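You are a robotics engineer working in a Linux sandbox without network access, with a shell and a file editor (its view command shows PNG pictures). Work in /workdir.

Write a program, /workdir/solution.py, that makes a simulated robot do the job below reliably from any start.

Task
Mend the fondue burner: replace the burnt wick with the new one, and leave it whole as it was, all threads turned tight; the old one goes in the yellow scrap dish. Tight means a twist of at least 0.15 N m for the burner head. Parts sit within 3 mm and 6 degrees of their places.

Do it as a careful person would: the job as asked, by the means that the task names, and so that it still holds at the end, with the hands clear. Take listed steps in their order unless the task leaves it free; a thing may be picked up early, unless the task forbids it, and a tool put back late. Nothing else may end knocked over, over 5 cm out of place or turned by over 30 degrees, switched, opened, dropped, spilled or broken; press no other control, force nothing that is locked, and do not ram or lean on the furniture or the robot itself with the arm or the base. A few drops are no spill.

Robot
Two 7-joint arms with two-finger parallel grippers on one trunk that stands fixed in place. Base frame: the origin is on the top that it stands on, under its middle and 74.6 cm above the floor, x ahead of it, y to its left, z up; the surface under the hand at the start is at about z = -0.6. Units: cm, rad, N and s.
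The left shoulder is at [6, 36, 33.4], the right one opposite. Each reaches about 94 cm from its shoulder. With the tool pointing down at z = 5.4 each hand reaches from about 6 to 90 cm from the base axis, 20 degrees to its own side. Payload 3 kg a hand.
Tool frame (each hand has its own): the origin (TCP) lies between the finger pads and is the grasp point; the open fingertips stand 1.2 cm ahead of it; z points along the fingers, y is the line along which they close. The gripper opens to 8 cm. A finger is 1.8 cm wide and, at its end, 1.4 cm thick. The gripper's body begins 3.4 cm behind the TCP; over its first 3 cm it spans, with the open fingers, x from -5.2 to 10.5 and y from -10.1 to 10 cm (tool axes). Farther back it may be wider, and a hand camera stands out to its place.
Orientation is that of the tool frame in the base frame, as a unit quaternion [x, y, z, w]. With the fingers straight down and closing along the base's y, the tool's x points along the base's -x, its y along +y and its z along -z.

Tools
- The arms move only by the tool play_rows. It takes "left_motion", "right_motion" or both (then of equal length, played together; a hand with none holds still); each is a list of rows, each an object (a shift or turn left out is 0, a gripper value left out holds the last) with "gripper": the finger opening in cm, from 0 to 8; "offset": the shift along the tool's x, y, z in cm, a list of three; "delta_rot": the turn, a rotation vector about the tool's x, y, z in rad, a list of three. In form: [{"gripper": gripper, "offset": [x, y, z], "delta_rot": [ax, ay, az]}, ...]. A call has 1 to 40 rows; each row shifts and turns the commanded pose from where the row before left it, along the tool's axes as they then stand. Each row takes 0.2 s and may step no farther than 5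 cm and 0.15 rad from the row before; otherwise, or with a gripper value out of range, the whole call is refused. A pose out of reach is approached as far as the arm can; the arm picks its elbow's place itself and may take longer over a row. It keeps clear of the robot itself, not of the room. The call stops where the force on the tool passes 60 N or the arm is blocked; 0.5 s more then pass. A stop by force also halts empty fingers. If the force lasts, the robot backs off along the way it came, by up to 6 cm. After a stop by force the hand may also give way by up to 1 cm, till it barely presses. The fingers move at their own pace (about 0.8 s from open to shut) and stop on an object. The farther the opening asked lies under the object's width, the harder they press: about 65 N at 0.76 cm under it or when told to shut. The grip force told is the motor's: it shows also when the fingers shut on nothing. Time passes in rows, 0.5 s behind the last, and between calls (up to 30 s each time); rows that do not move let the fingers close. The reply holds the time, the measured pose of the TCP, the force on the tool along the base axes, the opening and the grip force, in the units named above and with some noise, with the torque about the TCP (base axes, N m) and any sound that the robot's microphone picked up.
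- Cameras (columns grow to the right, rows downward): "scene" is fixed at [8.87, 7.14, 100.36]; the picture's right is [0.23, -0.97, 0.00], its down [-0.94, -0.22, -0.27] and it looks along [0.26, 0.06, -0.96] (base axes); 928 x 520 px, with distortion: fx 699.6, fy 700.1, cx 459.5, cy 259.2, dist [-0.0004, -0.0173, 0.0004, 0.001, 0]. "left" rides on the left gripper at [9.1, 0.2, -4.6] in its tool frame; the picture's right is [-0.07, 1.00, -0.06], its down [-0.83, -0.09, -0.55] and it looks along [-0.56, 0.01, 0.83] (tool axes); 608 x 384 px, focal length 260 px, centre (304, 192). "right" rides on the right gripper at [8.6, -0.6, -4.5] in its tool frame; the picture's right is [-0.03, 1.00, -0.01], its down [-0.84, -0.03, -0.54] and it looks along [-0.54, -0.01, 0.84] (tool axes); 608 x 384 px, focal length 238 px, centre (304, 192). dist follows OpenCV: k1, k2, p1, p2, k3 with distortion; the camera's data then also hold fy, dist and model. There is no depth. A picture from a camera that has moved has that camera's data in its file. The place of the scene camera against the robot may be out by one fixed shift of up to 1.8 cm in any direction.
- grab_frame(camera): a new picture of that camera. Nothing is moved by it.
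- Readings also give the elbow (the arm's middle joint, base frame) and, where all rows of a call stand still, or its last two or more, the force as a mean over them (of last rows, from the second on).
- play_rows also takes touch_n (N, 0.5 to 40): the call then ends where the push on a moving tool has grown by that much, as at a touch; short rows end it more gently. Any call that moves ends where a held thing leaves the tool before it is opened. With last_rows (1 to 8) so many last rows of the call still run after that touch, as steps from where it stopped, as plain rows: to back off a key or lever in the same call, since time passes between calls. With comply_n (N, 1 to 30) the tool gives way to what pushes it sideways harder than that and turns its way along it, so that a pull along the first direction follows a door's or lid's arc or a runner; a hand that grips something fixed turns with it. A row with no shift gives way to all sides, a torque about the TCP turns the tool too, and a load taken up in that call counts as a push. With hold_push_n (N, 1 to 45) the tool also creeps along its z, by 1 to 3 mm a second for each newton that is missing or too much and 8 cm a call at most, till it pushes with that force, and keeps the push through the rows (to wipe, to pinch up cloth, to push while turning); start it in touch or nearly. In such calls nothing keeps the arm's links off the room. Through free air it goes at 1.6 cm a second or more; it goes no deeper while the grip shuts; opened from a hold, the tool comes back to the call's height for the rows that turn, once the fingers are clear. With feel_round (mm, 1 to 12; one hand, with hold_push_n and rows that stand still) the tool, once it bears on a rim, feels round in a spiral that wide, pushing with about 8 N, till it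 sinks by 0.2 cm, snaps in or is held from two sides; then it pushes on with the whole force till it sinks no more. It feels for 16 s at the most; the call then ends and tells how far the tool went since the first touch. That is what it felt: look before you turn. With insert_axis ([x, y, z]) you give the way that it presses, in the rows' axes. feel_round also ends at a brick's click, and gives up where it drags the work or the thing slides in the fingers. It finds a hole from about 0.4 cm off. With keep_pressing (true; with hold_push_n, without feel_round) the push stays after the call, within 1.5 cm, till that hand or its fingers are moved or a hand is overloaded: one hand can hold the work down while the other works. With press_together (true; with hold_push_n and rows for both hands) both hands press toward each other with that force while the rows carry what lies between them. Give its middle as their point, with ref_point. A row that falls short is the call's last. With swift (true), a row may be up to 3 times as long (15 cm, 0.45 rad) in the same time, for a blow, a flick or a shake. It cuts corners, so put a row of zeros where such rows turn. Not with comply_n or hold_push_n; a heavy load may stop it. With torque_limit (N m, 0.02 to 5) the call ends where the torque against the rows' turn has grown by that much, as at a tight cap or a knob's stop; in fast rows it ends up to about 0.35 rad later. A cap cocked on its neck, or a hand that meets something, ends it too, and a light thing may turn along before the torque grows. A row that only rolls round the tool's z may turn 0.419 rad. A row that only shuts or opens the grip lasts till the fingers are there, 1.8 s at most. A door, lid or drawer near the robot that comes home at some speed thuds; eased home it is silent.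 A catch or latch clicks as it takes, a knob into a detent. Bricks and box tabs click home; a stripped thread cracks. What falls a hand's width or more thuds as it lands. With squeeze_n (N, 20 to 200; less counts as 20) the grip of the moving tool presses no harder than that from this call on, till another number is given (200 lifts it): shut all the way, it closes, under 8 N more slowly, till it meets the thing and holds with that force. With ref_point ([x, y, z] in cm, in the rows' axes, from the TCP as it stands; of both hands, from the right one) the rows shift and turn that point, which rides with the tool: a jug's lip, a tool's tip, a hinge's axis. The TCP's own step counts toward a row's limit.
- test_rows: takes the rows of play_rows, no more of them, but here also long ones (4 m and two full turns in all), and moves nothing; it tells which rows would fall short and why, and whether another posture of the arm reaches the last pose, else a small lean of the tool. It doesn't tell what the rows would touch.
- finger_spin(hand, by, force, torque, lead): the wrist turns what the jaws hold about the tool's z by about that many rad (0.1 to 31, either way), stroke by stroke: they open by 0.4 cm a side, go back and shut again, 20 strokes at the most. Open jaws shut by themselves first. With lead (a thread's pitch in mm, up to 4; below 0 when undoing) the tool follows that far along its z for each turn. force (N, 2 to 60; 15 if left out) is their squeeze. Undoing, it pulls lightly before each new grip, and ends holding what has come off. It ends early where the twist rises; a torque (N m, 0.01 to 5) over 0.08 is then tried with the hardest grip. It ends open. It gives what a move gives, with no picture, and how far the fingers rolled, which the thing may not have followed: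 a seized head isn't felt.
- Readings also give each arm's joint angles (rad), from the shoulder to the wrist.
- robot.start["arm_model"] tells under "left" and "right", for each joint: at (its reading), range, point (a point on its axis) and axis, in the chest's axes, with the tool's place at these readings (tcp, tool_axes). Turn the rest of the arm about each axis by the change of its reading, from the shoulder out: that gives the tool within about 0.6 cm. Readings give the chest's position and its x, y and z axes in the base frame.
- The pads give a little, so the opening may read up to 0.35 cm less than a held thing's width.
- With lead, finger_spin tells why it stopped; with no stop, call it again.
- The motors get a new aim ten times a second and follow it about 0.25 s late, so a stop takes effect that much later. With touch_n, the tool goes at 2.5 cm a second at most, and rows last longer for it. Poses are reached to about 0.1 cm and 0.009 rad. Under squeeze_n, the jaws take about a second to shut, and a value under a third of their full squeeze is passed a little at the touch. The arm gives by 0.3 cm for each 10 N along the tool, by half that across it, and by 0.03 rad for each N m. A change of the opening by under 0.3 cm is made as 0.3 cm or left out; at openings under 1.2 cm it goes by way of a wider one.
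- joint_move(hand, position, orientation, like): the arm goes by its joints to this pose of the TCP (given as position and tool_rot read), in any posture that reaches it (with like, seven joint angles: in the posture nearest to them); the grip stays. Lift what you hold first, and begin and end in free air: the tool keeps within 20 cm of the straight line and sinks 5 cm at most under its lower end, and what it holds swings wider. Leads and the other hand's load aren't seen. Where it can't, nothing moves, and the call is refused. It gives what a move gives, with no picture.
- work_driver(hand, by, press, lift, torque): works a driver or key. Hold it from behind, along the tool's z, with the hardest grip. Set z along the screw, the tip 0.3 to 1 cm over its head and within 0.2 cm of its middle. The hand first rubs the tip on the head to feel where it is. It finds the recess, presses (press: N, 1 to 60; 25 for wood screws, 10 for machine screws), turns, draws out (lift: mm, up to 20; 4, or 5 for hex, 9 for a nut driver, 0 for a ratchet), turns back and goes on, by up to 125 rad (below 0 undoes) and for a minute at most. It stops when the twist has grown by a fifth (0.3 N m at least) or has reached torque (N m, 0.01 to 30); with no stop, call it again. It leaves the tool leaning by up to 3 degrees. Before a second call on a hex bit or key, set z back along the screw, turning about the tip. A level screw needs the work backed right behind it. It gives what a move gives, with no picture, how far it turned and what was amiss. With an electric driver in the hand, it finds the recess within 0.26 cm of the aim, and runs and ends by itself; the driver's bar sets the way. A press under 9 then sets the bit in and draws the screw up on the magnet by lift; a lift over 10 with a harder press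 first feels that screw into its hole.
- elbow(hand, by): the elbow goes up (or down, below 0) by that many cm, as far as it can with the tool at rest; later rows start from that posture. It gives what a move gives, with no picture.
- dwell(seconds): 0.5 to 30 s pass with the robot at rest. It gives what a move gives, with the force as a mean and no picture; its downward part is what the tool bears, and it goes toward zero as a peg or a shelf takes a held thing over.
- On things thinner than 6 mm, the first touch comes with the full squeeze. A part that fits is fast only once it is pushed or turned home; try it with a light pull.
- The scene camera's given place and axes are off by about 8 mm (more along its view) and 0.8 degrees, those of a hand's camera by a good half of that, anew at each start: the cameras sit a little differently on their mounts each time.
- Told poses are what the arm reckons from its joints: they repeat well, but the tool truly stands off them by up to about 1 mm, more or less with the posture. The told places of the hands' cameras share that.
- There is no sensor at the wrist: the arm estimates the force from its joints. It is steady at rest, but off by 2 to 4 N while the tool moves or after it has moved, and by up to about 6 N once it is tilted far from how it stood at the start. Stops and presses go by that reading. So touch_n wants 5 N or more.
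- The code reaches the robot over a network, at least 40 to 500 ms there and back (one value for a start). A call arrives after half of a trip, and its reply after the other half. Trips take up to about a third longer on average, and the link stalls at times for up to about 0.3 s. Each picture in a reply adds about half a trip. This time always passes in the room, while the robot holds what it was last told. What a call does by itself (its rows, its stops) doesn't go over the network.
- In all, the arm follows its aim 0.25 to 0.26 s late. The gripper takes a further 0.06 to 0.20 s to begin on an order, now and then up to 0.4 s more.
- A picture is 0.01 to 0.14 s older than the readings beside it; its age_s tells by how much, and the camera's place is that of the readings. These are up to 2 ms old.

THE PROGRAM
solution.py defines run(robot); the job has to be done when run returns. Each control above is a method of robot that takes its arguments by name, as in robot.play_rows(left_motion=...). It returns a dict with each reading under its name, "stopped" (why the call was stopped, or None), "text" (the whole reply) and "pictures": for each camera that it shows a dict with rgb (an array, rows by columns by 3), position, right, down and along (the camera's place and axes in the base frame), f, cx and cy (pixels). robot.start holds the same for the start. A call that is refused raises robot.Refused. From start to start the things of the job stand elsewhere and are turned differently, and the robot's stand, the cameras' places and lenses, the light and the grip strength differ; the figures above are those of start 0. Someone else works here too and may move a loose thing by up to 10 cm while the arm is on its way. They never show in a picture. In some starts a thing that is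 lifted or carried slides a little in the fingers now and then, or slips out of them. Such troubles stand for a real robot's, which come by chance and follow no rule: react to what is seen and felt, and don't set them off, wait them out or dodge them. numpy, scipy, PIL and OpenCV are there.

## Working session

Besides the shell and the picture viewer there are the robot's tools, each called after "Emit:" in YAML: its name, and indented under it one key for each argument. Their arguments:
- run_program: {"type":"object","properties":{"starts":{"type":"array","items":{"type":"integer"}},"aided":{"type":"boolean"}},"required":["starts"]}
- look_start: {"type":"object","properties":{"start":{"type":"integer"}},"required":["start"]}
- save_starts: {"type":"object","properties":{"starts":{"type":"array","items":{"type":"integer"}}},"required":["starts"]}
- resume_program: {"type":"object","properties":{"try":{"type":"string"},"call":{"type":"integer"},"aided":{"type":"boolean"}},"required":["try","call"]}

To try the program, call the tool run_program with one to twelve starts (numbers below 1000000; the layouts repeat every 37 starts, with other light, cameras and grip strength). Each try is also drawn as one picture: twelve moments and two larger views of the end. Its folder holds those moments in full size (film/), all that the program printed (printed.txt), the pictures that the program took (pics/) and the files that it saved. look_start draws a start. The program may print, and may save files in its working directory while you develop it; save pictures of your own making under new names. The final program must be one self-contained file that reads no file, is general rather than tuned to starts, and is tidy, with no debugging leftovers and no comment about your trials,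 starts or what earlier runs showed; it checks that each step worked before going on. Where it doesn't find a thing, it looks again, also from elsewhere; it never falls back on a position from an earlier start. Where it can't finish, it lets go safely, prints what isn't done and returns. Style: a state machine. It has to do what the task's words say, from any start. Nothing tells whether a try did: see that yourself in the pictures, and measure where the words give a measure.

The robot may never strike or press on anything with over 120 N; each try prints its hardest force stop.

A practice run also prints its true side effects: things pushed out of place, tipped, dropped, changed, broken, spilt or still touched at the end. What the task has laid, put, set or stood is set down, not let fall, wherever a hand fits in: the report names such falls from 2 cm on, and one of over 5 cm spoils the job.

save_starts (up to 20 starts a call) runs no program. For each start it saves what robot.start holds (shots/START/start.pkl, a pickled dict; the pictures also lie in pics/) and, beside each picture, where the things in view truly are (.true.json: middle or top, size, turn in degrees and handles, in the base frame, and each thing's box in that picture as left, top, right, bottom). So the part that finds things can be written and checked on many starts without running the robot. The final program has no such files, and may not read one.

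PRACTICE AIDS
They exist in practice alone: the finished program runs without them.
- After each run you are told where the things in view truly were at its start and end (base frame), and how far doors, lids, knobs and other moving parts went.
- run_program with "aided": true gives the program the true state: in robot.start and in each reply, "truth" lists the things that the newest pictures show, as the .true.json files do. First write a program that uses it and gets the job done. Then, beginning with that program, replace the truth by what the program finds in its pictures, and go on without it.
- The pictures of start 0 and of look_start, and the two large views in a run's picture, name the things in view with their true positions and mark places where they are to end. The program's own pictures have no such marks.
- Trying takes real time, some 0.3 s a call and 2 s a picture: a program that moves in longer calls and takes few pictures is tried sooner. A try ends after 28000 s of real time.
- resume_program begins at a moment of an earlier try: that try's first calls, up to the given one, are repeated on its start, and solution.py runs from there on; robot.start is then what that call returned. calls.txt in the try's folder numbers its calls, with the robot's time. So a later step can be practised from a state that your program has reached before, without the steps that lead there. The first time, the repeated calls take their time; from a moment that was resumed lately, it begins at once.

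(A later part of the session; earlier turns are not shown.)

```bash
cd /workdir && cat src/c_sight.py src/d_workplace.py
```

```text
# ---------------------------------------------------------------- sight

BOARD_RGB = np.array([0.40, 0.48, 0.385], np.float32)

# The stages of a fit: how far edges are looked for, and how closely they have to agree (both in pixels).
FROM_AFAR = ((16, 7), (12, 4), (8, 2.5), (5, 1.5), (4, 1.0), (4, 0.8))
FROM_NEAR = FROM_AFAR[2:]

Match = namedtuple("Match", "body camera_error score")


class Camera(namedtuple("Camera", "pose focal centre")):
    @property
    def eye(self):
        return self.pose[:3, 3]

    def corrected(self, error):
        """The error is a shift and a turn in the camera's axes and a share of the focal length."""
        return Camera(self.pose @ pose(error[:3], turn(error[3:6])), self.focal * (1 + error[6]), self.centre)

    def project(self, points):
        local = (points - self.eye) @ self.pose[:3, :3]
        return local[..., :2] / np.maximum(local[..., 2:], 0.01) * self.focal + self.centre

    def rays(self, pixels):
        return np.c_[(pixels - self.centre) / self.focal, np.ones(len(pixels))] @ self.pose[:3, :3].T


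class View:
    """A picture with its camera, the fingers that are in it, and a mask for each colour."""

    def __init__(self, picture, camera_error=np.zeros(7), hand=()):
        focal, centre = np.array([picture["f"], picture.get("fy", picture["f"])]), (picture["cx"], picture["cy"])
        axes = np.stack([picture["right"], picture["down"], picture["along"]], 1)
        self.camera = Camera(pose(picture["position"], axes), focal, np.subtract(centre, 0.5)).corrected(camera_error)
        self.hand = list(hand)
        self.rgb = np.asarray(picture["rgb"], np.float32) / 255
        if "dist" in picture:
            lens = np.array([[focal[0], 0, centre[0]], [0, focal[1], centre[1]], [0, 0, 1]])
            self.rgb = cv2.undistort(self.rgb, lens, np.asarray(picture["dist"], float))
        self.tones = np.log(self.rgb + 0.24)
        self.masks = colour_masks(self.rgb)

    def balance(self, board_points):
        """Take the light's cast and brightness out of the masks, by the look of the green board."""
        pixels = self.camera.project(board_points)
        columns, rows = np.round(pixels[self.contains(pixels)]).astype(int).T
        samples = self.rgb[rows, columns]
        for _ in range(2):
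            green = self.masks[Colour.GREEN, rows, columns]
            if green.sum() > 15:
                self.masks = colour_masks(self.rgb * BOARD_RGB / np.median(samples[green], axis=0))

    def contains(self, pixels, border=1):
        return ((pixels >= border) & (pixels < np.array(self.rgb.shape[1::-1]) - 1 - border)).all(-1)

    def shows(self, colours, pixels):
        inside = self.contains(pixels)
        index = np.where(inside[..., None], pixels + 0.5, 0).astype(int)
        return self.masks[colours, index[..., 1], index[..., 0]] & inside

    def sample(self, pixels):
        pixels = pixels.astype(np.float32)
        return cv2.remap(self.tones, pixels[..., 0], pixels[..., 1], cv2.INTER_CUBIC, borderMode=cv2.BORDER_REPLICATE)


def colour_masks(rgb):
    hue, saturation, value = cv2.split(cv2.cvtColor(cv2.GaussianBlur(rgb, (0, 0), 0.8), cv2.COLOR_RGB2HSV))
    green = (hue > 62) & (hue < 190) & (saturation * value > 0.035)
    return np.array([
        green,
        ((hue < 12) | (hue > 330)) & (saturation > 0.4),
        (hue > 28) & (hue < 60) & (saturation > 0.45),
        (hue > 8) & (hue < 55) & (saturation > 0.45),
        (saturation < 0.3) & (value > 0.5) & ~(green & (saturation > 0.1) & (hue > 85)),
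        (value < 0.36) & (saturation * value < 0.12) & ~green,
        (saturation < 0.25) & ~green,
        (hue < 45) & (saturation > 0.22) & (saturation < 0.75)])


def likeness(view, body, others, offsets=np.zeros((1, 3))):
    """For each shift of the body: how far, from 0 to 1, the picture shows its colours on it and not round it."""
    corners = view.camera.project(body.points)
    low, high = np.maximum(corners.min(0), -30), np.minimum(corners.max(0), np.add(view.rgb.shape[1::-1], 30))
    if view.contains(corners).mean() < 0.4:
        return np.zeros(len(offsets))
    pitch = (high - low).max() / (16 + 2.5 * body.shape.radius)
    grid = np.stack(np.meshgrid(*(np.arange(a - 3 * pitch, b + 3 * pitch, pitch) for a, b in zip(low, high))), -1)
    _, owner, colour = (layer.reshape(grid.shape[:2]) for layer in cast(
        [body, *others, *view.hand], view.camera.eye, view.camera.rays(grid.reshape(-1, 2))))
    on = (owner == 0) & view.contains(grid)
    gap, nearest = ndimage.distance_transform_edt(~on, return_indices=True)
    around = (owner < 0) & (gap <= 3) & view.contains(grid)
    if on.sum() < 20:
        return np.zeros(len(offsets))
    colour = colour[tuple(nearest)]
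    moves = (view.camera.project(body.middle + offsets) - view.camera.project(body.middle))[:, None]
    spill = view.shows(colour[around], grid[around] + moves).sum(1) / max(around.sum(), 30)
    return view.shows(colour[on], grid[on] + moves).mean(1) * (1 - spill) ** 2


def outline(view, camera, body, others):
    """The body's edges that should show in a picture: their points, pixels, normals and the colours on both sides."""
    eye = apply(inverse(body.matrix), camera.eye)
    points, tangents, shows = map(np.concatenate, zip(*(
        (points, tangents, [solid.shows] * len(points))
        for solid in body.shape.solids if solid.shows for points, tangents in solid.edges(eye))))
    points, ahead = apply(body.matrix, points), apply(body.matrix, points + 0.01 * tangents)
    bodies = [body, *others, *view.hand]
    seen = (cast(bodies, camera.eye, points - camera.eye, 0.02)[0] > 1) & view.contains(camera.project(points), 4)
    points, pixels = points[seen], camera.project(points[seen])
    normals = (camera.project(ahead[seen]) - pixels)[:, ::-1] * (-1, 1)
    normals /= np.linalg.norm(normals, axis=1, keepdims=True) + 1e-12
    beside = np.vstack([pixels + step * normals for step in (-4, -1, 1, 4)])
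    _, owner, colour = (layer.reshape(4, -1) for layer in cast(bodies, camera.eye, camera.rays(beside)))
    crease = (shows[seen] == Shows.CREASES) & (colour[0] == colour[3]) & (colour[1] != Colour.BLACK)
    keep = ((colour[1] != colour[2]) | crease) & (owner <= len(others)).all(0)
    return points[keep], pixels[keep], normals[keep], colour[1:3, keep]


def edges_across(view, pixels, normals, colours, reach):
    """Edges on lines across the outline: their offsets in pixels, and how much each looks like the edge sought."""
    steps = np.arange(-reach - 1, reach + 1.1, 0.5)
    lines = pixels[:, None] + steps[:, None] * normals[:, None]
    tangents = (normals[:, ::-1] * (1, -1))[:, None]
    profiles = sum(view.sample(lines + along * tangents) for along in (-1.5, 0, 1.5)) / 3
    slope = 2 * np.linalg.norm(ndimage.gaussian_filter1d(profiles, 1.4, axis=1, order=1), axis=2)
    before, here, after = slope[:, :-2], slope[:, 1:-1], slope[:, 2:]
    peak = (here > before) & (here >= after)
    offsets = steps[1:-1] + peak * 0.25 * (before - after) / np.minimum(before - 2 * here + after, -1e-9)
    strength = peak * here ** 2 / (here ** 2 + 0.05 ** 2) * np.sqrt(here / (here.max(1, keepdims=True) + 1e-6))
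    border = (colours[0] != colours[1])[:, None]
    for colour, side in zip(colours[:, :, None], (-2.5, 2.5)):
        inner, outer = (view.shows(colour, lines[:, 1:-1] + step * normals[:, None]) for step in (side, -side))
        strength *= np.where(border & (colour >= 0) & ~inner, np.where(outer, 0.1, 0.4), 1)
    return offsets, strength


def spreads(shift, spin, size=0.0, camera=(0.0,) * 7):
    """How far a fit may change a body's place, turn and size, and the camera's error. 0 holds a value fixed."""
    return np.array([*shift, *spin, size, *camera])


def fit(views, body, others, spread, stages=FROM_AFAR, frame=None):
    """Move a body till its edges lie on those in the pictures. Shift and turn are reckoned in the given frame."""
    frame = pose(body.position) if frame is None else frame
    free = np.flatnonzero(spread)
    prior = np.diag(spread[free] ** -2.0)

    def changed(values):
        motion = frame @ pose(values[:3], turn(values[3:6])) @ inverse(frame)
        return body.moved(motion)._replace(scale=body.scale * (1 + values[6]))

    def measure(view, values, reach):
        now = changed(values)
        points, pixels, normals, colours = outline(view, view.camera.corrected(values[7:]), now, others)
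        if len(points) < 12:
            return None
        local = apply(inverse(now.matrix), points)
        nudged = [view.camera.corrected(trial[7:]).project(apply(changed(trial).matrix, local))
                  for trial in values + 1e-5 * np.eye(len(values))[free]]
        return (((nudged - pixels) * normals).sum(2).T / 1e-5, *edges_across(view, pixels, normals, colours, reach))

    change = np.zeros(len(spread))
    for reach, blur in stages:
        measured = [measure(view, change, reach) for view in views]
        if any(each is None for each in measured):
            return Match(body, np.zeros(7), 0.0)
        slopes, offsets, strength = map(np.vstack, zip(*measured))
        step = np.zeros(len(free))
        for _ in range(8):
            pull = strength * np.exp(-0.5 * ((offsets - (slopes @ step)[:, None]) / blur) ** 2)
            support = pull.sum(1)
            weighted = slopes.T / (support + 0.2) / (2 * blur) ** 2
            step = np.linalg.solve(weighted * support @ slopes + prior,
                                   weighted @ (pull * offsets).sum(1) - prior @ change[free])
        change[free] += step
    per_view = np.split(support > 0.2, np.cumsum([len(each[0]) for each in measured])[:-1])
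    return Match(changed(change), change[7:], min(found.mean() for found in per_view))


# ---------------------------------------------------------------- the workplace

MAP_STEP = 0.5
MAP = np.stack(np.meshgrid(np.arange(-10, 95, MAP_STEP), np.arange(-75, 75, MAP_STEP), [0.0]), -1)[:, :, 0]
TILE = 5.0
LEAST_LEAFLET_GAP = 1.5
TOPPLES_AT = 0.7

LIKE_ENOUGH = 0.3
FITS_WELL = 0.55

# The merit of a match adds up how well its edges and its colours fit.
PLAUSIBLE, BEYOND_DOUBT = 1.08, 1.35


def ring_mean(layer, inner, outer):
    """For each cell of a map: the mean of the cells between two distances from it."""
    steps = np.arange(-outer, outer + 0.01, MAP_STEP)
    distance = np.hypot(*np.meshgrid(steps, steps))
    ring = (distance >= inner) & (distance <= outer)
    return cv2.filter2D(layer.astype(np.float32), -1, ring / ring.sum())


def ways_to_stand(kind, yaw):
    """The turns in which an upright thing may be found; of those that look the same, the one nearest this yaw."""
    yaws = np.arange(-kind.period / 2, kind.period / 2, 0.175) if kind.period else [0]
    return [turn((yaw + more) * UP) for more in yaws]


def ways_to_lie(kind):
    yaws = np.arange(0, np.pi if kind.two_way else 2 * np.pi, np.pi / 6)
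    return [turn(np.pi / 2 * heading(yaw)) for yaw in yaws] + ([] if kind.two_way else [turn([np.pi, 0, 0])])


def ways_to_lean(downhill):
    return [turn(tilt * heading(downhill + np.pi / 2 + skew)) for tilt in (0.3, 0.6, 0.9) for skew in (-0.5, 0, 0.5)]


def ways_to_tip(kind):
    tilts = (0.5, 1.2) if kind.two_way else (0.5, 1.4, 2.1)
    return [turn(tilt * heading(yaw)) for tilt in tilts for yaw in np.arange(0, 2 * np.pi, np.pi / (3 if tilt < 1 else 5))]


class Workplace:
    """What is known of the board and of the things on it, all of it from pictures and touch."""

    def __init__(self):
        self.things = {}
        self.mounted = [OLD_WICK, HEAD, SNUFFER, SUPPORT]
        self.board = None  # the pose of the middle of its top; x points at the leaflet
        self.board_half = None
        self.leaflet_gap = LEAST_LEAFLET_GAP
        self.mirages = []  # things and places where a closer look did not find them

    def body(self, name):
        """A thing where it was last seen. The stand comes with all that is mounted on it."""
        if name == STAND:
            on_it = [solid.raised(KINDS[part].seat) for part in self.mounted for solid in KINDS[part].shape.solids]
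            return self.things[STAND]._replace(shape=Shape(*KINDS[STAND].shape.solids, *on_it))
        return self.seated(name) if name in self.mounted else self.things[name]

    def whole_of(self, name):
        return STAND if name in self.mounted else name

    def seated(self, name):
        stand = self.things[STAND]
        return Body(KINDS[name].shape, shifted(stand.pose, KINDS[name].seat * stand.scale * UP), stand.scale)

    def all_but(self, name):
        return [self.body(other) for other in self.things if other != name]

    def unmount(self, name):
        if name in self.mounted:
            self.things[name] = self.seated(name)
            self.mounted.remove(name)

    def mount(self, name):
        if name not in self.mounted:
            del self.things[name]
            self.mounted.append(name)

    def board_points(self, margin=1.5, step=1.0):
        return apply(self.board, flat_grid(*(self.board_half - margin), step))

    def on_board(self, points):
        return (np.abs(apply(inverse(self.board), points)[..., :2]) < self.board_half).all(-1)

    def level(self, points):
        """The height of the board, or beside it of the table, under each point."""
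        return self.board[2, 3] - BOARD_THICKNESS * ~self.on_board(points)

    def ground(self, point, name=None):
        """Where a thing would come to rest under a point."""
        rise = 0.0
        if name not in (STAND, DISH):
            for other, radius, height in ((STAND, PLATE.radius, PLATE.high), (DISH, 4.5, DISH_FLOOR)):
                if other in self.things and flat_distance(point, self.things[other].position) < radius:
                    rise = height
        return np.array([point[0], point[1], self.level(point) + rise])

    def leaflet(self, board=None, step=2.5):
        """The nearest that the leaflet's face can stand: it leans back from its foot behind the board."""
        y, z = np.meshgrid(np.arange(-20, 46, step), np.arange(0, 28, step))
        face = np.stack([self.board_half[0] + self.leaflet_gap + 0.3 * z, y, z], -1)
        return apply(self.board if board is None else board, face)

    def before_leaflet(self, point):
        return apply(inverse(self.board), point)[0] < self.board_half[0] + self.leaflet_gap + 1.5

    def obstacles(self, but):
        bodies = [self.things[name]._replace(shape=KINDS[name].shape) for name in self.things if name != but]
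        bodies += [self.seated(name) for name in self.mounted if name != but]
        return np.vstack([body.points for body in bodies] + [self.leaflet().reshape(-1, 3), TRUNK.points])

    def free_spots(self, name):
        """Places on the board where a part can wait, and how awkward each is."""
        radius = KINDS[name].shape.radius
        spots = self.board_points(margin=radius + 2)
        cost = flat_distance(spots, self.things[STAND].position)
        cost += 4 * np.maximum(apply(inverse(self.board), spots)[:, 0] - 4, 0)
        cost += 2 * np.maximum(TRUNK.radius + 15 - flat_distance(spots, np.zeros(3)), 0)
        for other, body in self.things.items():
            if other != name:
                gap = flat_distance(spots, body.position) - body.shape.radius - radius
                cost += np.where(gap < 1, np.inf, 5 * np.maximum(max(radius, 4.5 if other == STAND else 3) - gap, 0))
                cost += 1.5 * np.maximum(12 - gap, 0) * (other in (DISH, NEW_WICK))
        return spots[np.isfinite(cost)], cost[np.isfinite(cost)]

    def on_burner(self, name):
        return flat_distance(self.body(name).position, self.things[STAND].position) < 1

    def has_tumbled(self, name):
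        upward = self.body(name).pose[2, 2]
        return not KINDS[name].period and (abs(upward) if KINDS[name].two_way else upward) < np.cos(TOPPLES_AT)

    def goal(self, name):
        return self.things[DISH if name == OLD_WICK else STAND].position

    def in_dish(self, name):
        inside = apply(inverse(self.things[DISH].matrix), self.things[name].middle)
        return np.abs(inside[:2]).max() < 3.2 and inside[2] < 2.7

    def find_burner(self, view):
        """Look for a red plate with green all round it, and for the board from there."""
        ground = MAP + PLATE.high * UP
        pixels = view.camera.project(ground)
        red, green = view.shows(Colour.RED, pixels), view.shows(Colour.GREEN, pixels)
        score = (ring_mean(red, 0, 7.5) - ring_mean(red, 9.5, 12)) * ring_mean(green, 9.5, 12)
        if score.max() < 0.2:
            return False
        middle = ground.reshape(-1, 3)[score.argmax()]
        self.things[STAND] = Body(KINDS[STAND].shape, pose(middle))
        view.balance(middle + flat_grid(11, 11, 1))
        self.measure_board([view])
        return True

    def measure_board(self, views):
        """Find the board by the straight borders of the green round the stand, and the leaflet's side of it."""
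        middle = self.things[STAND].position
        ground = MAP + middle[2] * UP
        green = np.any([view.shows(Colour.GREEN, view.camera.project(ground)) for view in views], axis=0)
        under_stand = flat_distance(ground, middle) < 10
        patches, _ = ndimage.label(ndimage.binary_opening(green | under_stand, iterations=3))
        cells = ground[ndimage.binary_fill_holes(patches == patches[under_stand].max())] - middle
        marks = np.arange(-60, 60, 0.1)

        def profile(angle):
            return ndimage.gaussian_filter1d(np.histogram(cells @ heading(angle), marks)[0].astype(float), 5)

        across = max(np.arange(0, np.pi, 0.01), key=lambda angle: np.sum(np.diff(profile(angle)) ** 2))
        ends = np.array([marks[np.flatnonzero(counts > 0.3 * counts.max())[[0, -1]]]
                         for counts in (profile(across), profile(across + np.pi / 2))])
        board = pose(middle, turn(across * UP)) @ pose((*ends.mean(1), 0))
        self.board_half = (ends[:, 1] - ends[:, 0]) / 2 + BOARD_RIM
        self.board = max((board @ frame for frame in all_round(2)),
                         key=lambda each: sum(self.leaflet_likeness(view, each) for view in views))

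    def leaflet_likeness(self, view, board):
        """How much reddish print amid paper shows where the leaflet would be if the board lay this way round."""
        pixels = view.camera.project(self.leaflet(board, step=0.7))
        paper = view.shows(Colour.CREAM, pixels)
        ink = view.shows(Colour.RED, pixels) | view.shows(Colour.COPPER, pixels)
        return np.mean(ndimage.binary_closing(paper, iterations=7) & ink)

    def measure_leaflet(self, views):
        """See how far behind the board the first paper shows."""
        gaps = np.arange(LEAST_LEAFLET_GAP, 7, 0.25)
        strip = apply(self.board, [[(self.board_half[0] + gap + 0.5, y, -BOARD_THICKNESS) for y in range(-15, 40)]
                                   for gap in gaps])
        votes = np.sum([view.shows(Colour.CREAM, view.camera.project(strip)) for view in views], axis=0)
        self.leaflet_gap = gaps[np.argmax(np.sum(votes > 1, axis=1) >= 4)]

    def ways_to_rest(self, name, spot, fallen):
        kind, from_stand = KINDS[name], spot - self.things[STAND].position
        upright = ways_to_stand(kind, yaw_of(self.things[name].pose) if name in self.things else 0)
        if fallen and not kind.period:
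            return upright + ways_to_lie(kind)
        if fallen and name == SUPPORT and 1 < np.linalg.norm(from_stand[:2]) < 13:
            return upright + [lean @ axes for lean in ways_to_lean(bearing(from_stand)) for axes in upright]
        return upright

    def sightings(self, name, view, round_about, reach, fallen=True):
        """The places within reach of a point where the picture looks most like the thing, the best first."""
        kind, others = KINDS[name], self.all_but(name)
        shape = self.body(name).shape if name == STAND else kind.shape
        scale = 1.0 if name == DISH else self.things[STAND].scale
        colours = np.unique([solid.colour for solid in kind.shape.solids])[:, None]
        spots = [(self.ground(tile, name), False) for tile in round_about + flat_grid(reach, reach, TILE)]
        spots += [(self.seated(name).position + rise * UP, True) for rise in (0, 1.2) if kind.seat and fallen]
        offsets, found = flat_grid(TILE / 2, TILE / 2, 0.5), []
        for spot, on_seat in spots:
            if view.shows(colours, view.camera.project(spot + offsets + UP)).mean() < 0.02:
                continue
            near = [body for body in others if flat_distance(body.position, spot) < 20]
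            for axes in self.ways_to_rest(name, spot, fallen):
                body = Body(shape, pose(axes=axes), scale).resting_at(spot)
                scores = likeness(view, body, near, offsets)
                body = body.moved(pose(offsets[scores.argmax()]))
                if scores.max() > 0.7 * LIKE_ENOUGH and (on_seat or self.has_room(name, body, near)):
                    found.append((likeness(view, body, near)[0] * (1 if self.on_board(spot) else 0.8), body))
        return [body for score, body in sorted(found, key=lambda each: -each[0]) if score > 0.7 * LIKE_ENOUGH]

    def has_room(self, name, body, others):
        clear = KINDS[name].period or all(other.gap_to(body.middle[None]) > 0.8 for other in others)
        return clear and self.before_leaflet(body.middle)

    def match(self, name, views, body):
        """Fit a resting thing to the pictures. Gives its merit, 0 if it isn't there, and the fitted body."""
        others, yaw = self.all_but(name), 0.2 if KINDS[name].period else 0
        lift = 0.03 if name in (STAND, DISH) else 0.3 if len(views) == 1 else 1.0
        upright = tilt_of(body.pose) < TOPPLES_AT
        level = body._replace(pose=pose(body.position, turn(swing(body.pose[:3, 2], UP)) @ body.pose[:3, :3]))
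        best = fit(views, level if upright else body, others,
                   spreads((1, 1, lift), (0, 0, yaw if upright else 0.3), size=0.04 * (name == DISH)))
        if name not in (STAND, DISH):
            start = best.body if tilt_of(body.pose) < 0.1 else body
            tipped = fit(views, start, others, spreads((1, 1, lift), (0.25, 0.25, yaw)),
                         frame=pose(start.middle, start.pose[:3, :3]))
            if tipped.score > best.score + 0.07 and apart(tipped.body.pose, best.body.pose)[1] > 0.06:
                best = tipped
        alike = max(likeness(view, best.body, others)[0] for view in views)
        merit = best.score + alike / 2 + 0.15 * (tilt_of(best.body.pose) < TOPPLES_AT)
        return merit * (best.score > FITS_WELL and alike > LIKE_ENOUGH), best.body

    def confirm(self, name, views):
        """Refine a thing's place, if it is still about where it was. If in doubt, try it turned or tipped."""
        kind, last = KINDS[name], self.body(name)
        matches = [self.match(name, views, last)]
        if matches[0][0] < BEYOND_DOUBT:
            about_middle = pose(-last.shape.height / 2 * last.scale * UP)
            matches += [self.match(name, views, last._replace(pose=pose(last.middle, axes) @ about_middle))
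                        for axes in (ways_to_stand(kind, yaw_of(last.pose)) if kind.period else ways_to_tip(kind))]
        return self.accept(name, matches, PLAUSIBLE)

    def accept(self, name, matches, least=0.0):
        """Take the best match for the thing's place, if it is good enough. Gives its merit, or 0."""
        merit, body = max(matches, key=lambda each: each[0], default=(0, None))
        if merit <= least:
            return 0
        self.things[name] = body
        return merit

    def spot(self, name, view):
        """Find a thing in a hand's picture: where it was, else on its seat, else as far as it may have slid or rolled."""
        def weigh(guess):
            merit, body = self.match(name, [view], guess)
            misled = sum(what == name and flat_distance(where, body.middle) < 3 for what, where in self.mirages)
            return merit * 0.7 ** misled, body

        last = self.body(name)
        matches = [weigh(last)]
        if matches[0][0] < BEYOND_DOUBT:
            guesses = self.sightings(name, view, last.middle, 15 if KINDS[name].period else 25)
            upright = [guess for guess in guesses[6:] if tilt_of(guess.pose) < 0.1]
            matches += map(weigh, guesses[:6] + upright[:2] + ([self.seated(name)] if KINDS[name].seat else []))
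            for guess in guesses[6:60 if name == SUPPORT else 20]:
                if max(merit for merit, _ in matches) < PLAUSIBLE + 0.12:
                    matches.append(weigh(guess))
        return self.accept(name, matches)
```

```bash
cd /workdir && cat src/e_arm.py src/g_machine.py
```

```text
# ---------------------------------------------------------------- the arms

OVERHEAD = 44.0
ROWS_PER_CALL = 40
ARM_GIVE = 0.02  # cm for each newton along the tool, where the arm is stiffest

# Steps per row of 0.2 s.
BRISK, STEADY, GENTLE, CREEP = 3.5, 1.8, 0.4, 0.1


def pointing_down(yaw, lean=0.0):
    """Tool axes with the camera facing along yaw. A positive lean tips the hand away from its camera."""
    return turn(yaw * UP) @ np.diag([-1.0, 1.0, -1.0]) @ turn([0, lean, 0])


class Arm:
    """One arm, with what it holds. It keeps the held thing's place in `things` up to date."""

    def __init__(self, robot, side, things):
        self.robot, self.side, self.things = robot, side, things
        self.outward = 1 if side == "left" else -1
        self.shoulder = np.add(robot.start["chest position"], robot.start["arm_model"][side]["point"][0])
        self.camera_error = np.zeros(7)
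        self.calibrated = False
        self.held = None
        self.held_pose = None  # in the tool frame
        self.held_width = 0.0
        self.read(robot.start)

    def read(self, reply):
        def reading(name):
            return np.asarray(reply[f"{self.side}_{name}"], float)

        self.pose = pose(reading("position"), Rotation.from_quat(reading("tool_rot")).as_matrix())
        self.aim = self.pose
        self.width, self.joints = float(reading("width")), reading("joint angles")
        self.push, self.twist = (-reading(name) @ self.pose[:3, 2] for name in ("ft_force", "wrist_torque"))
        self.stopped = reply["stopped"] or ""
        if self.held:
            self.hold(self.held, self.held_pose)
            if self.width < self.held_width - 0.6 or "left the tool" in self.stopped:
                lost, self.held = self.held, None
                raise Mishap(f"the {lost} slipped out of the fingers")

    def hold(self, name, held_pose):
        self.held, self.held_pose = name, held_pose
        self.things[name] = self.things[name]._replace(pose=self.pose @ held_pose)

    def easy_yaw(self, point):
        """The yaw that leaves the wrist in the middle of its range."""
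        return bearing(point - self.shoulder) - 0.8 * self.outward

    def wind_up(self, tool):
        return wrap(bearing(tool[:3, 1]) - np.pi / 2 - self.easy_yaw(tool[:3, 3]))

    def way(self, goals, step, twist=0.14):
        """Poses from the present aim through the goals, swinging round the shoulder and keeping the wrist in range."""
        poses, by_joint = [self.aim], self.outward * (self.joints[6] + 0.8)
        wound = by_joint + wrap(self.wind_up(self.aim) - by_joint)
        for end in goals:
            start = poses[-1]
            near, far = start[:3, 3] - self.shoulder, end[:3, 3] - self.shoulder
            sweep = wrap(bearing(far) - bearing(near))
            winding = wrap(self.wind_up(end) - wound)
            if abs(wound + winding) > max(abs(wound), np.pi) + 0.3:
                winding = self.wind_up(end) - wound
            spin, wound = sweep + winding, wound + winding
            lean = rotvec_of(start[:3, :3].T @ turn(-spin * UP) @ end[:3, :3])
            stretch = turn(-sweep * UP) @ far - near
            length = np.hypot(np.linalg.norm(stretch), sweep * np.linalg.norm([near[:2], far[:2]], axis=1).max())
            count = int(max(length / step, (abs(spin) + np.linalg.norm(lean)) / twist)) + 1
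            poses += [pose(self.shoulder + turn(share * sweep * UP) @ (near + share * stretch),
                           turn(share * spin * UP) @ start[:3, :3] @ turn(share * lean))
                      for share in np.arange(1, count + 1) / count]
        return poses[1:]

    def rows_to(self, poses):
        steps = [inverse(before) @ after for before, after in zip([self.aim, *poses], poses)]
        return [{"offset": step[:3, 3].tolist(), "delta_rot": rotvec_of(step[:3, :3]).tolist()} for step in steps]

    def can_reach(self, *goals):
        rows = self.rows_to(self.way(goals, step=15, twist=0.6))
        return "fall short" not in self.robot.test_rows(**{f"{self.side}_motion": rows})["text"]

    def play(self, rows, aim=None, **options):
        """Play rows that should end at the aim. The aim is kept, drawn a little toward the reading, unless missed."""
        self.read(self.robot.play_rows(**{f"{self.side}_motion": rows}, **options))
        if aim is not None and not self.stopped and self.is_at(aim):
            error = inverse(aim) @ self.pose
            self.aim = aim @ pose(0.2 * error[:3, 3], turn(0.2 * rotvec_of(error[:3, :3])))

    def is_at(self, goal):
        distance, angle = apart(goal, self.pose)
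        return distance < 0.3 and angle < 0.03

    def follow(self, poses, **options):
        for first in range(0, len(poses), ROWS_PER_CALL):
            stretch = poses[first:first + ROWS_PER_CALL]
            self.play(self.rows_to(stretch), stretch[-1], **options)
            if self.stopped or not self.is_at(stretch[-1]):
                break

    def move(self, *goals, step=STEADY):
        """Go through free air. If that fails, come back the same way."""
        poses = [self.aim, *self.way(goals, step), goals[-1]]
        self.follow(poses[1:])
        if not self.stopped and not self.is_at(goals[-1]) and apart(goals[-1], self.pose)[0] < 2:
            self.follow(self.way(goals[-1:], step) + [goals[-1]])
        if self.stopped or apart(goals[-1], self.pose)[0] > 0.6:
            trouble = self.stopped or "out of reach"
            got_to = np.argmin([np.dot(apart(each, self.pose), (1, 15)) for each in poses])
            self.follow(self.way(poses[:got_to][::-1], step))
            raise Mishap(f"the {self.side} hand did not get to where it was sent: {trouble}")

    def feel_to(self, goal, slow_for=1.2):
        """Go toward a pose till the tool bears on something. Tells whether it did."""
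        distance = apart(goal, self.aim)[0]
        early = shifted(goal, (self.aim[:3, 3] - goal[:3, 3]) * min(1, slow_for / max(distance, 0.01)))
        for end, step, touch in ((early, GENTLE, 8), (goal, CREEP, 6)):
            self.follow(self.way([end], step), touch_n=touch)
        return bool(self.stopped)

    def bear(self, push):
        """Press along the tool on what it touches, or ease off, to about this push."""
        for _ in range(4):
            if abs(push - self.push) > 5:
                self.play([{"offset": [0, 0, ARM_GIVE * (push - self.push) / 4]}] * 4 + [{}] * 3)

    def twist_at_rest(self):
        """The reading wanders, so take its mean over a while."""
        twists = []
        for _ in range(8):
            self.read(self.robot.dwell(seconds=1.5))
            twists.append(self.twist)
        return np.mean(twists)

    def roll(self, angle, lead=0.0, twist=0.12):
        """Turn about the tool's z, clockwise if positive, following a thread of this lead."""
        count = int(abs(angle) / twist) + 1
        row = {"offset": [0, 0, lead * angle / (2 * np.pi) / count], "delta_rot": [0, 0, angle / count]}
        self.play([row] * count)
        if self.stopped:
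            raise Mishap(f"the turn was {self.stopped}")

    def feel_round(self):
        """Feel in a spiral for the way in, where the held part has come down on a rim."""
        self.play([{}] * 3, hold_push_n=10, feel_round=3)
        self.bear(3)

    def spin(self, **how):
        self.read(self.robot.finger_spin(hand=self.side, **how))

    def open(self, width):
        self.held = None
        if abs(width - self.width) > 0.3:
            self.play([{"gripper": float(min(width, 8))}, {}], self.aim)

    def shut(self, squeeze):
        self.play([{"gripper": 0}, {}], self.aim, squeeze_n=squeeze)
        self.held_width = self.width

    def is_contorted(self):
        return abs(self.joints[2]) > 1.0

    def straighten(self):
        """Rows let the shoulder's joints drift against each other. Set them straight again, with the tool at rest."""
        if self.is_contorted():
            swung, wound = bearing(self.aim[:3, 3] - self.shoulder), self.wind_up(self.aim)
            self.read(self.robot.joint_move(hand=self.side, position=self.aim[:3, 3].tolist(),
                                            orientation=Rotation.from_matrix(self.aim[:3, :3]).as_quat().tolist(),
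                                            like=[-self.outward * swung, 0, 0, 2.1, 0, 1.1, self.outward * wound - 0.8]))

    def fly_to(self, point, lean=0.0):
        """Go up, above all that stands on the table, and across."""
        for stop in (self.aim, pose(point, pointing_down(self.easy_yaw(point), lean))):
            self.move(at_height(stop, OVERHEAD), step=BRISK)
            self.straighten()

    def withdraw(self):
        self.fly_to(self.shoulder + 38 * heading(0.55 * self.outward))

    def look(self):
        picture = self.robot.grab_frame(camera=self.side)["pictures"][self.side]
        return View(picture, self.camera_error, [Body(fingers(self.width), self.pose)])


# ---------------------------------------------------------------- the job

class State(Enum):
    SURVEY = "find the burner, the dish and the new wick"
    REMOVE_SUPPORT = "lift off the pot support"
    REMOVE_SNUFFER = "lift off the snuffer"
    LOOSEN_HEAD = "loosen the burner head"
    REMOVE_HEAD = "unscrew the burner head"
    SCRAP_WICK = "put the burnt wick in the scrap dish"
    FIT_WICK = "put the new wick in"
    FIT_HEAD = "screw the burner head on"
    TIGHTEN_HEAD = "tighten the burner head"
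    SQUARE_STAND = "turn the stand back to how it stood"
    FIT_SNUFFER = "put the snuffer back"
    FIT_SUPPORT = "put the pot support back"
    INSPECT = "look the work over"
    CLEAR_HANDS = "take the hands away"
    DONE = "done"


TRIES_PER_STATE = 10
STAND_MAY_TURN = 0.45

# Twists in N m. Both lie well over the 0.15 asked for, since the reading is rough.
AT_THE_STOP = 0.62
SURELY_TIGHT = 0.3


class Job:
    """The state machine. Each state's method does one step, checks it and names the next state."""

    def __init__(self, robot):
        self.hands = Handler(robot)
        self.place = self.hands.place
        self.stand_yaw = None

    def run(self):
        state, failures = State.SURVEY, Counter()
        while state is not State.DONE:
            try:
                state = getattr(self, state.name.lower())()
                self.hands.shunned.clear()
                self.place.mirages.clear()
            except (Mishap, self.hands.robot.Refused) as trouble:
                print(f"Trying to {state.value}: {trouble}.")
                failures[state] += 1
                if failures[state] == TRIES_PER_STATE:
                    return self.give_up(state)
                self.hands.shun_last_choice()
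                self.safely(self.back_away)
        print("The new wick is in, the burner is whole with its head tight, and the burnt wick is in the dish.")

    def safely(self, action):
        try:
            action()
        except (Mishap, self.hands.robot.Refused) as trouble:
            print(f"While getting clear: {trouble}.")

    def back_away(self):
        arm = self.hands.arm
        if arm and arm.pose[2, 3] < 20:
            if not arm.held and 0.5 < arm.width < arm.held_width + 0.5:
                arm.open(arm.width + 1.0)
            arm.move(self.hands.way_up(), step=2 * GENTLE)

    def give_up(self, state):
        hands = self.hands
        self.safely(self.back_away)
        for way_to_let_go in (hands.put_aside, hands.put_straight_down):
            if hands.held:
                self.safely(way_to_let_go)
        self.safely(hands.withdraw)
        steps = list(State)
        print("Not done: " + "; ".join(step.value for step in steps[steps.index(state):-1]) + ".")

    def survey(self):
        hands, place = self.hands, self.place
        if not any(arm.calibrated for arm in hands.arms) and not any(map(place.find_burner, hands.first_views())):
            raise Mishap("the burner is nowhere to be seen")
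        hands.find(DISH)
        hands.find(NEW_WICK)
        self.stand_yaw = yaw_of(place.things[STAND].pose)
        spots, cost = place.free_spots(SUPPORT)
        hands.use_arm_for(spots[cost.argmin()], place.things[STAND].position)
        return State.REMOVE_SUPPORT

    def remove_support(self):
        self.hands.pick_up(SUPPORT)
        self.hands.put_aside()
        return State.REMOVE_SNUFFER

    def remove_snuffer(self):
        self.hands.pick_up(SNUFFER)
        self.hands.put_aside()
        return State.LOOSEN_HEAD

    def loosen_head(self):
        hands, place = self.hands, self.place
        hands.grasp(HEAD)
        stand = place.things[STAND].pose
        for _ in range(3):
            hands.arm.bear(HOLD_DOWN)
            hands.arm.roll(-0.23, THREAD_PITCH, twist=0.04)
        hands.arm.bear(0)
        hands.let_go()
        hands.find(STAND)
        if abs(wrap(apart(stand, place.things[STAND].pose)[1], THIRD)) > 0.35:
            raise Mishap("the stand turned along with the head")
        return State.REMOVE_HEAD

    def remove_head(self):
        self.hands.pick_up(HEAD)
        self.hands.put_aside()
        return State.SCRAP_WICK

    def scrap_wick(self):
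        hands, place = self.hands, self.place
        if not hands.held:
            hands.find(DISH)
        hands.pick_up(OLD_WICK)
        hands.put_in_dish()
        if not self.is_scrapped():
            raise Mishap("the burnt wick is not in the dish")
        return State.INSPECT if SUPPORT in place.mounted else State.FIT_WICK

    def is_scrapped(self):
        self.place.spot(DISH, self.hands.find(OLD_WICK))
        return self.place.in_dish(OLD_WICK)

    def fit(self, name):
        hands = self.hands
        hands.pick_up_upright(name)
        hands.lower_onto_seat()
        hands.let_go()
        if not hands.is_seated(name):
            raise Mishap(f"the {name} does not sit right")
        self.place.mount(name)

    def fit_wick(self):
        self.fit(NEW_WICK)
        return State.FIT_HEAD

    def fit_head(self):
        hands = self.hands
        hands.pick_up_upright(HEAD)
        hands.lower_onto_seat(short_by=LONGEST_THREAD)
        hands.run_down()
        hands.let_go()
        if not hands.is_seated(HEAD):
            raise Mishap("the burner head has not run down its thread")
        self.place.mount(HEAD)
        return State.TIGHTEN_HEAD

    def tighten_head(self):
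        """Turn in small steps, reading the twist at rest, till it shoots up or stays high as something slips."""
        hands = self.hands
        hands.grasp(HEAD)
        arm = hands.arm
        slack, twists = arm.twist_at_rest(), np.zeros(1)
        arm.bear(HOLD_DOWN)
        while twists[-1] < AT_THE_STOP and np.sum(twists > SURELY_TIGHT) < 28 and len(twists) < 130:
            arm.roll(0.012, THREAD_PITCH)
            twists = np.append(twists, arm.twist - slack)
        arm.bear(0)
        print("tight", len(twists), round(hands.head_rise(), 2), " ".join("%.0f" % (100 * t) for t in twists[-6:]))  #DEV
        hands.let_go()
        if twists[-1] < AT_THE_STOP and np.sum(twists > SURELY_TIGHT) < 8:
            raise Mishap("the burner head is not tight yet")
        return State.FIT_SNUFFER if self.stand_yaw is None else State.SQUARE_STAND

    def square_stand(self):
        """If the stand has turned far along with the head, turn it back by the head and tighten that once more."""
        hands, things = self.hands, self.place.things
        hands.find(STAND)
        turned = wrap(yaw_of(things[STAND].pose) - self.stand_yaw, THIRD)
        if abs(turned) < STAND_MAY_TURN:
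            return State.FIT_SNUFFER
        print("turned", round(turned, 2))  #DEV
        hands.grasp(HEAD)
        hands.arm.roll(turned, twist=0.06)
        things[STAND] = things[STAND]._replace(pose=things[STAND].pose @ pose(axes=turn(-turned * UP)))
        hands.let_go()
        self.stand_yaw = None
        return State.TIGHTEN_HEAD

    def fit_snuffer(self):
        self.fit(SNUFFER)
        return State.FIT_SUPPORT

    def fit_support(self):
        self.fit(SUPPORT)
        return State.INSPECT

    def inspect(self):
        self.hands.find(STAND)
        return State.CLEAR_HANDS if self.is_scrapped() else State.SCRAP_WICK

    def clear_hands(self):
        self.hands.withdraw()
        return State.DONE


def run(robot):
    Job(robot).run()
```

```bash
cd /workdir && sed -n 1,290p src/f_handling.py
```

```text
# ---------------------------------------------------------------- handling

LOOK_FROM, HOVER, ABOVE_SEAT = 14.0, 4.0, 3.2
STROKE = 2.4
HOLD_DOWN, HOLD_LIGHTLY = 32, 22  # pushes that keep the loose stand from turning with a tight and a loose head
BETWEEN_THE_ARMS = np.array([34.0, 0.0, 0.0])
YAWS = np.arange(0, 2 * np.pi, np.pi / 18)
LEANS = np.arange(-0.6, 1.1, 0.15)

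# The axis of a held thing, in the tool frame, that is easiest to stand upright: the camera's side leans least far.
HANDIEST_AXIS = turn([0, -0.15, 0]) @ -UP

# From where a hand's camera is calibrated on the burner: turn of the wrist, lean, and distance of the TCP.
CALIBRATION_VIEWS = ((0.0, 0.3, 25), (1.4, 0.3, 19), (0.8, 0.0, 12), (-0.5, 0.3, 12), (-1.4, 0.0, 18))


def grasps_by_spokes(kind, body):
    """Take the pot support by a spoke, best with the camera over its far side."""
    return [(yaw + 10 * abs(lean), pose(apply(body.matrix @ frame, kind.grip + 0.7 * abs(lean) * UP),
                                        (body.pose @ frame)[:3, :3] @ pointing_down(yaw, lean)))
            for frame, yaw, lean in product(all_round(3), (0, np.pi), LEANS[:-3:2])]


def grasps_standing(kind, body):
    """Take a round thing by its top, best from straight above."""
    axis = body.pose[:3, 2] * np.sign(body.pose[2, 2])
    grip = body.middle + (kind.grip[2] - kind.shape.height / 2) * body.scale * axis
    return [(4 * abs(lean), pose(grip + 0.3 * abs(lean) * axis, turn(swing(UP, axis)) @ pointing_down(yaw, lean)))
            for yaw, lean in product(YAWS + yaw_of(body.pose), LEANS)]


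def grasps_lying(kind, body):
    """Take a tumbled thing across its widest part, leaning so that it can be righted; failing that, by its ends."""
    widest = max(kind.shape.solids, key=lambda solid: solid.radius)
    grasps = []
    for quarter, skew, lean in product(range(4), (0, -0.15, 0.15, -0.3, 0.3), LEANS):
        axes = pointing_down(bearing(body.pose[:3, 2]) + quarter * np.pi / 2 + skew, lean)
        grip = body.middle if quarter % 2 else apply(body.matrix, (widest.low + widest.high) / 2 * UP)
        handiness = body.pose[:3, 2] @ axes @ HANDIEST_AXIS
        handiness = abs(handiness) if kind.two_way else handiness
        cost = 4 * abs(skew) + abs(lean) + 3 * (quarter % 2) - 7 * min(handiness, 0.6)
        grasps.append((cost, backed_off(pose(grip, axes), 0.4)))
        if quarter % 2 and kind.two_way:
            grasps.append((cost + 2, pose(grip + 1.6 * UP, axes)))
    return grasps


class Handler:
    """Looks for things, picks them up and puts them down, with one arm at work and the other out of the way."""

    def __init__(self, robot):
        self.robot = robot
        self.place = Workplace()
        self.arms = [Arm(robot, side, self.place.things) for side in ("left", "right")]
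        self.arm = None
        self.last_choice = None  # an arm and a tool pose
        self.shunned = []  # the choices after which the present step went wrong

    @property
    def held(self):
        return self.arm and self.arm.held

    # ---- choosing an arm

    def other_shoulder(self, arm):
        return self.arms[arm is self.arms[0]].shoulder

    def ease(self, arm, points):
        """How far inside the region in which an arm works freely, with its tool pointing down, each point lies."""
        points, board = np.asarray(points), self.place.board
        radius = flat_distance(points, arm.shoulder)
        ease = np.minimum(radius - 34, 75 - radius)
        if apply(inverse(board), arm.shoulder)[0] > self.place.board_half[0]:
            # It stands in line with the leaflet, which its shoulder would brush if it swung far round.
            ease = np.minimum(ease, 20 * ((points - arm.shoulder) @ board[:3, 1] / radius - 0.45))
        return ease

    def use(self, arm):
        if arm is not self.arm or arm.is_contorted():
            self.withdraw()
            self.arm = arm
            arm.fly_to(self.place.things[STAND].position)
        if not arm.calibrated:
            self.calibrate()

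    def use_arm_for(self, *points):
        def fitness(arm):
            mishaps = sum(arm is who for who, _ in self.shunned)
            return min(self.ease(arm, points).min(), 3) + 1.5 * (arm is self.arm) + 0.2 * arm.calibrated - mishaps

        if not self.held:
            self.use(max(self.arms, key=fitness))

    def withdraw(self):
        if self.arm:
            for tool in self.way_out(self.arm.aim):
                self.travel(at_height(tool, OVERHEAD))
            self.arm.withdraw()
            self.arm = None

    def calibrate(self):
        """Find the camera's error, and the burner's place and size, from several pictures of the burner."""
        arm, place = self.arm, self.place
        first = not any(each.calibrated for each in self.arms)
        middle, views = place.body(STAND).middle, []
        for wind_up, lean, distance in CALIBRATION_VIEWS:
            arm.move(backed_off(pose(middle, pointing_down(arm.easy_yaw(middle) + wind_up, lean)), distance), step=BRISK)
            views.append(self.look())
        spread = spreads((1, 1, 0.8 if first else 0.1), (0, 0, 0.1), size=0.04 * first,
                         camera=(0.5, 0.5, 0.5, 0.012, 0.012, 0.012, 0.004))
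        for guess in place.sightings(STAND, views[0], middle, 2 * TILE)[:3]:
            match = fit(views, guess, [], spread, ((24, 11), *FROM_AFAR, FROM_AFAR[-1]))
            if match.score > FITS_WELL:
                break
        else:
            raise Mishap("the pictures of the burner do not agree")
        place.things[STAND], arm.camera_error, arm.calibrated = match.body, match.camera_error, True
        if first:
            for view in views:
                view.camera = view.camera.corrected(match.camera_error)
            place.measure_board(views)
            place.measure_leaflet(views)

    # ---- planning

    def gaps(self, tool, jaws, obstacles):
        """How far the hand's body and the fingers stay from the things round them and from the ground."""
        obstacles = obstacles[flat_distance(obstacles, tool[:3, 3]) < 25]
        bodies = Body(PALM, tool), Body(jaws, tool)
        lowest = [points[points[:, 2] < points[:, 2].min() + 1.5] for points in (body.points for body in bodies)]
        return [min(body.gap_to(obstacles), np.min(points[:, 2] - self.place.level(points)))
                for body, points in zip(bodies, lowest)]

    def awkwardness(self, tool, jaws, obstacles):
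        """What speaks against a tool pose: little room, much turning, an earlier mishap. It is inf without room."""
        arm = self.arm
        if tilt_of(-tool) > 1.1:
            return np.inf
        palm_gap, finger_gap = self.gaps(tool, jaws, obstacles)
        if palm_gap < 0.2 or finger_gap < -0.1:
            return np.inf
        arm_gap = flat_distance(apply(tool, PALM.points), self.other_shoulder(arm)).min()
        distance, angle = apart(tool, arm.aim)
        return (0.1 * arm.wind_up(tool) ** 2 + (0.6 if distance < 1.5 * HOVER else 0.1) * angle
                - 0.3 * min(palm_gap, 3) - 0.5 * min(finger_gap, 1) - 12 * min(finger_gap, 0.3) - 2 * min(arm_gap, 11)
                + sum(np.less(apart(tool, failed), (6, 0.6)).all() for _, failed in self.shunned))

    def choose(self, options, to_grasp=None):
        """Of (cost, tool pose) pairs, the best pose that is clear of all other things and within reach."""
        def jaws(tool):
            return fingers(self.opening_for(to_grasp, tool) if to_grasp else self.arm.width + 1)

        obstacles = self.place.obstacles(but=to_grasp or self.arm.held)
        tools = np.array([tool for _, tool in options])
        costs = np.array([cost + self.awkwardness(tool, jaws(tool), obstacles) for cost, tool in options])
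        for _ in range(min(np.isfinite(costs).sum(), 50)):
            best = costs.argmin()
            tool = tools[best]
            if min(self.gaps(backed_off(tool, HOVER), jaws(tool), obstacles)) > 0 and self.can_get_to(tool):
                self.last_choice = self.arm, tool
                return tool
            costs += 0.4 * (np.abs(tools - tool)[:, :3, :3].max((1, 2)) < 0.27)
            costs[best] = np.inf
        raise NoRoom(f"there is no room for the {self.arm.side} hand there")

    def shun_last_choice(self):
        if self.last_choice:
            self.shunned.append(self.last_choice)

    def can_get_to(self, tool):
        hover = backed_off(tool, HOVER)
        approach = self.way_out(hover) or [backed_off(hover, HOVER)]
        return self.arm.can_reach(*self.way_out(self.arm.aim), *approach, hover, backed_off(tool, -0.5))

    def opening_for(self, name, tool):
        if self.place.has_tumbled(name):
            return round(2 * np.abs(apply(inverse(tool), self.place.body(name).points)[:, 1]).max() + 1.1, 1)
        return KINDS[name].opening

    def plan_grasp(self, name):
        kind, body = KINDS[name], self.place.body(name)
        grasps = grasps_by_spokes if kind.period else grasps_lying if self.place.has_tumbled(name) else grasps_standing
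        return self.choose(grasps(kind, body), name)

    def upright_at(self, spot, yaw, share=1.0):
        """The tool pose that stands the held thing on a spot, righted by the given share."""
        arm = self.arm
        axes = pointing_down(yaw) @ turn(share * swing(arm.held_pose[:3, 2], -UP))
        body = self.place.things[arm.held]._replace(pose=pose(axes=axes) @ arm.held_pose)
        return body.resting_at(spot).pose @ inverse(arm.held_pose)

    def plan_set_down(self, spots):
        """The pose that stands the held thing on the handiest of some spots, as nearly upright as there is room for."""
        shares = np.linspace(1, 0, int(tilt_of(-self.arm.held_pose) / 0.15) + 1)
        return self.choose([(0.3 * rank + 10 * (1 - share), self.upright_at(spot, yaw, share))
                            for (rank, spot), yaw, share in product(enumerate(spots), YAWS[::2], shares)])

    def plan_seating(self):
        """The pose that puts the held part on its seat; the pot support, if it can be, the way round that it was."""
        seat = self.place.seated(self.arm.held)
        if self.arm.held == SUPPORT:
            return self.choose([(cost, seat.pose @ frame @ inverse(self.arm.held_pose))
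                                for cost, frame in zip((0, 1.5, 1.5), all_round(3))])
        return self.choose([(0, self.upright_at(seat.position, yaw)) for yaw in YAWS + yaw_of(seat.pose)])

    def way_out(self, tool):
        """Close by the other arm a hand may neither rise nor turn: the pose by which it comes and goes, if any."""
        shifts = np.linspace(0, 1, 21)[:, None] * (BETWEEN_THE_ARMS - tool[:3, 3]) * (1, 1, 0)
        distances = flat_distance(tool[:3, 3] + shifts, self.other_shoulder(self.arm))
        return [shifted(tool, shifts[np.argmax(distances > 32)])] if distances[0] < 28 else []

    def way_up(self):
        tool = self.arm.aim
        return backed_off(tool, ABOVE_SEAT) if self.way_out(tool) else shifted(tool, ABOVE_SEAT * UP)

    def travel(self, goal):
        """Go to a pose, rising as far as it takes to pass over the burner and all else with what is held."""
        arm, stand = self.arm, self.place.things[STAND]
        lid = Tube(Colour.STEEL, PLATE.radius, *[KINDS[STAND].shape.height] * 2).surface()
        obstacles = np.vstack([self.place.obstacles(arm.held), apply(stand.matrix, lid)])
        moving = [Body(PALM, np.eye(4)), Body(fingers(arm.width), np.eye(4))]
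        moving += [self.place.things[arm.held]._replace(pose=arm.held_pose)] if arm.held else []

        def safe_height(tool):
            near = obstacles[flat_distance(obstacles, tool[:3, 3]) < 18]
            for z in np.arange(near[:, 2].max(initial=0) + 8, tool[2, 3] - 1, -1.0):
                if min(body.moved(at_height(tool, max(z, tool[2, 3]))).gap_to(near) for body in moving) < 1.0:
                    return z + 1
            return tool[2, 3]

        def route(*goals):
            way = [arm.aim, *arm.way(goals, 2.5)]
            heights = ndimage.maximum_filter1d([safe_height(tool) for tool in way], 3)
            heights = np.minimum(np.maximum.accumulate(heights), np.maximum.accumulate(heights[::-1])[::-1])
            return [*map(at_height, way, heights), goal]

        poses, detour = route(goal), self.way_out(arm.aim) + self.way_out(goal)
        if detour and not arm.can_reach(*poses[::len(poses) // 20 + 1]):
            poses = route(*detour, goal)
        arm.move(*poses, step=2.6)

    # ---- looking

    def look(self):
        view = self.arm.look()
        view.balance(self.place.board_points())
        return view

    def scene_view(self):
        self.withdraw()
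        view = View(self.robot.grab_frame(camera="scene")["pictures"]["scene"])
        if self.place.board is not None:
            view.balance(self.place.board_points())
        return view

    def look_at(self, point, distance=LOOK_FROM):
        options = [(2 * lean, backed_off(pose(point, pointing_down(yaw, lean)), distance))
                   for yaw, lean in product(YAWS[::2], (0, 0.25, 0.5))]
        self.travel(self.choose(options))
        return self.look()

    def first_views(self):
        """Pictures in which to look for the burner: the scene camera's, then each hand's from high up."""
        self.arm = None
        for arm in self.arms:
            arm.withdraw()
        yield self.scene_view()
        for arm in self.arms:
            for inward in (0.2, 0.6, 1.0):
                point = arm.shoulder + 45 * heading(-inward * arm.outward)
                arm.fly_to(point, lean=0.4)
                view = arm.look()
                arm.withdraw()
                yield view

    def wide_views(self):
        """Pictures that take in much: the scene camera's, then the hand's from high over the board."""
        yield self.scene_view()
        for along in (0, 0.6, -0.6):
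            point = apply(self.place.board, (-4, along * self.place.board_half[1], 0))
            self.use_arm_for(point)
            with suppress(NoRoom):
                yield self.look_at(point, 30)

    def places_to_try(self, name):
        """Where to look for a thing: where it was last, then wherever the wide pictures show its like."""
        place, tried = self.place, []
        if name in place.things:
            yield place.things[name]
        for view in self.wide_views():
```

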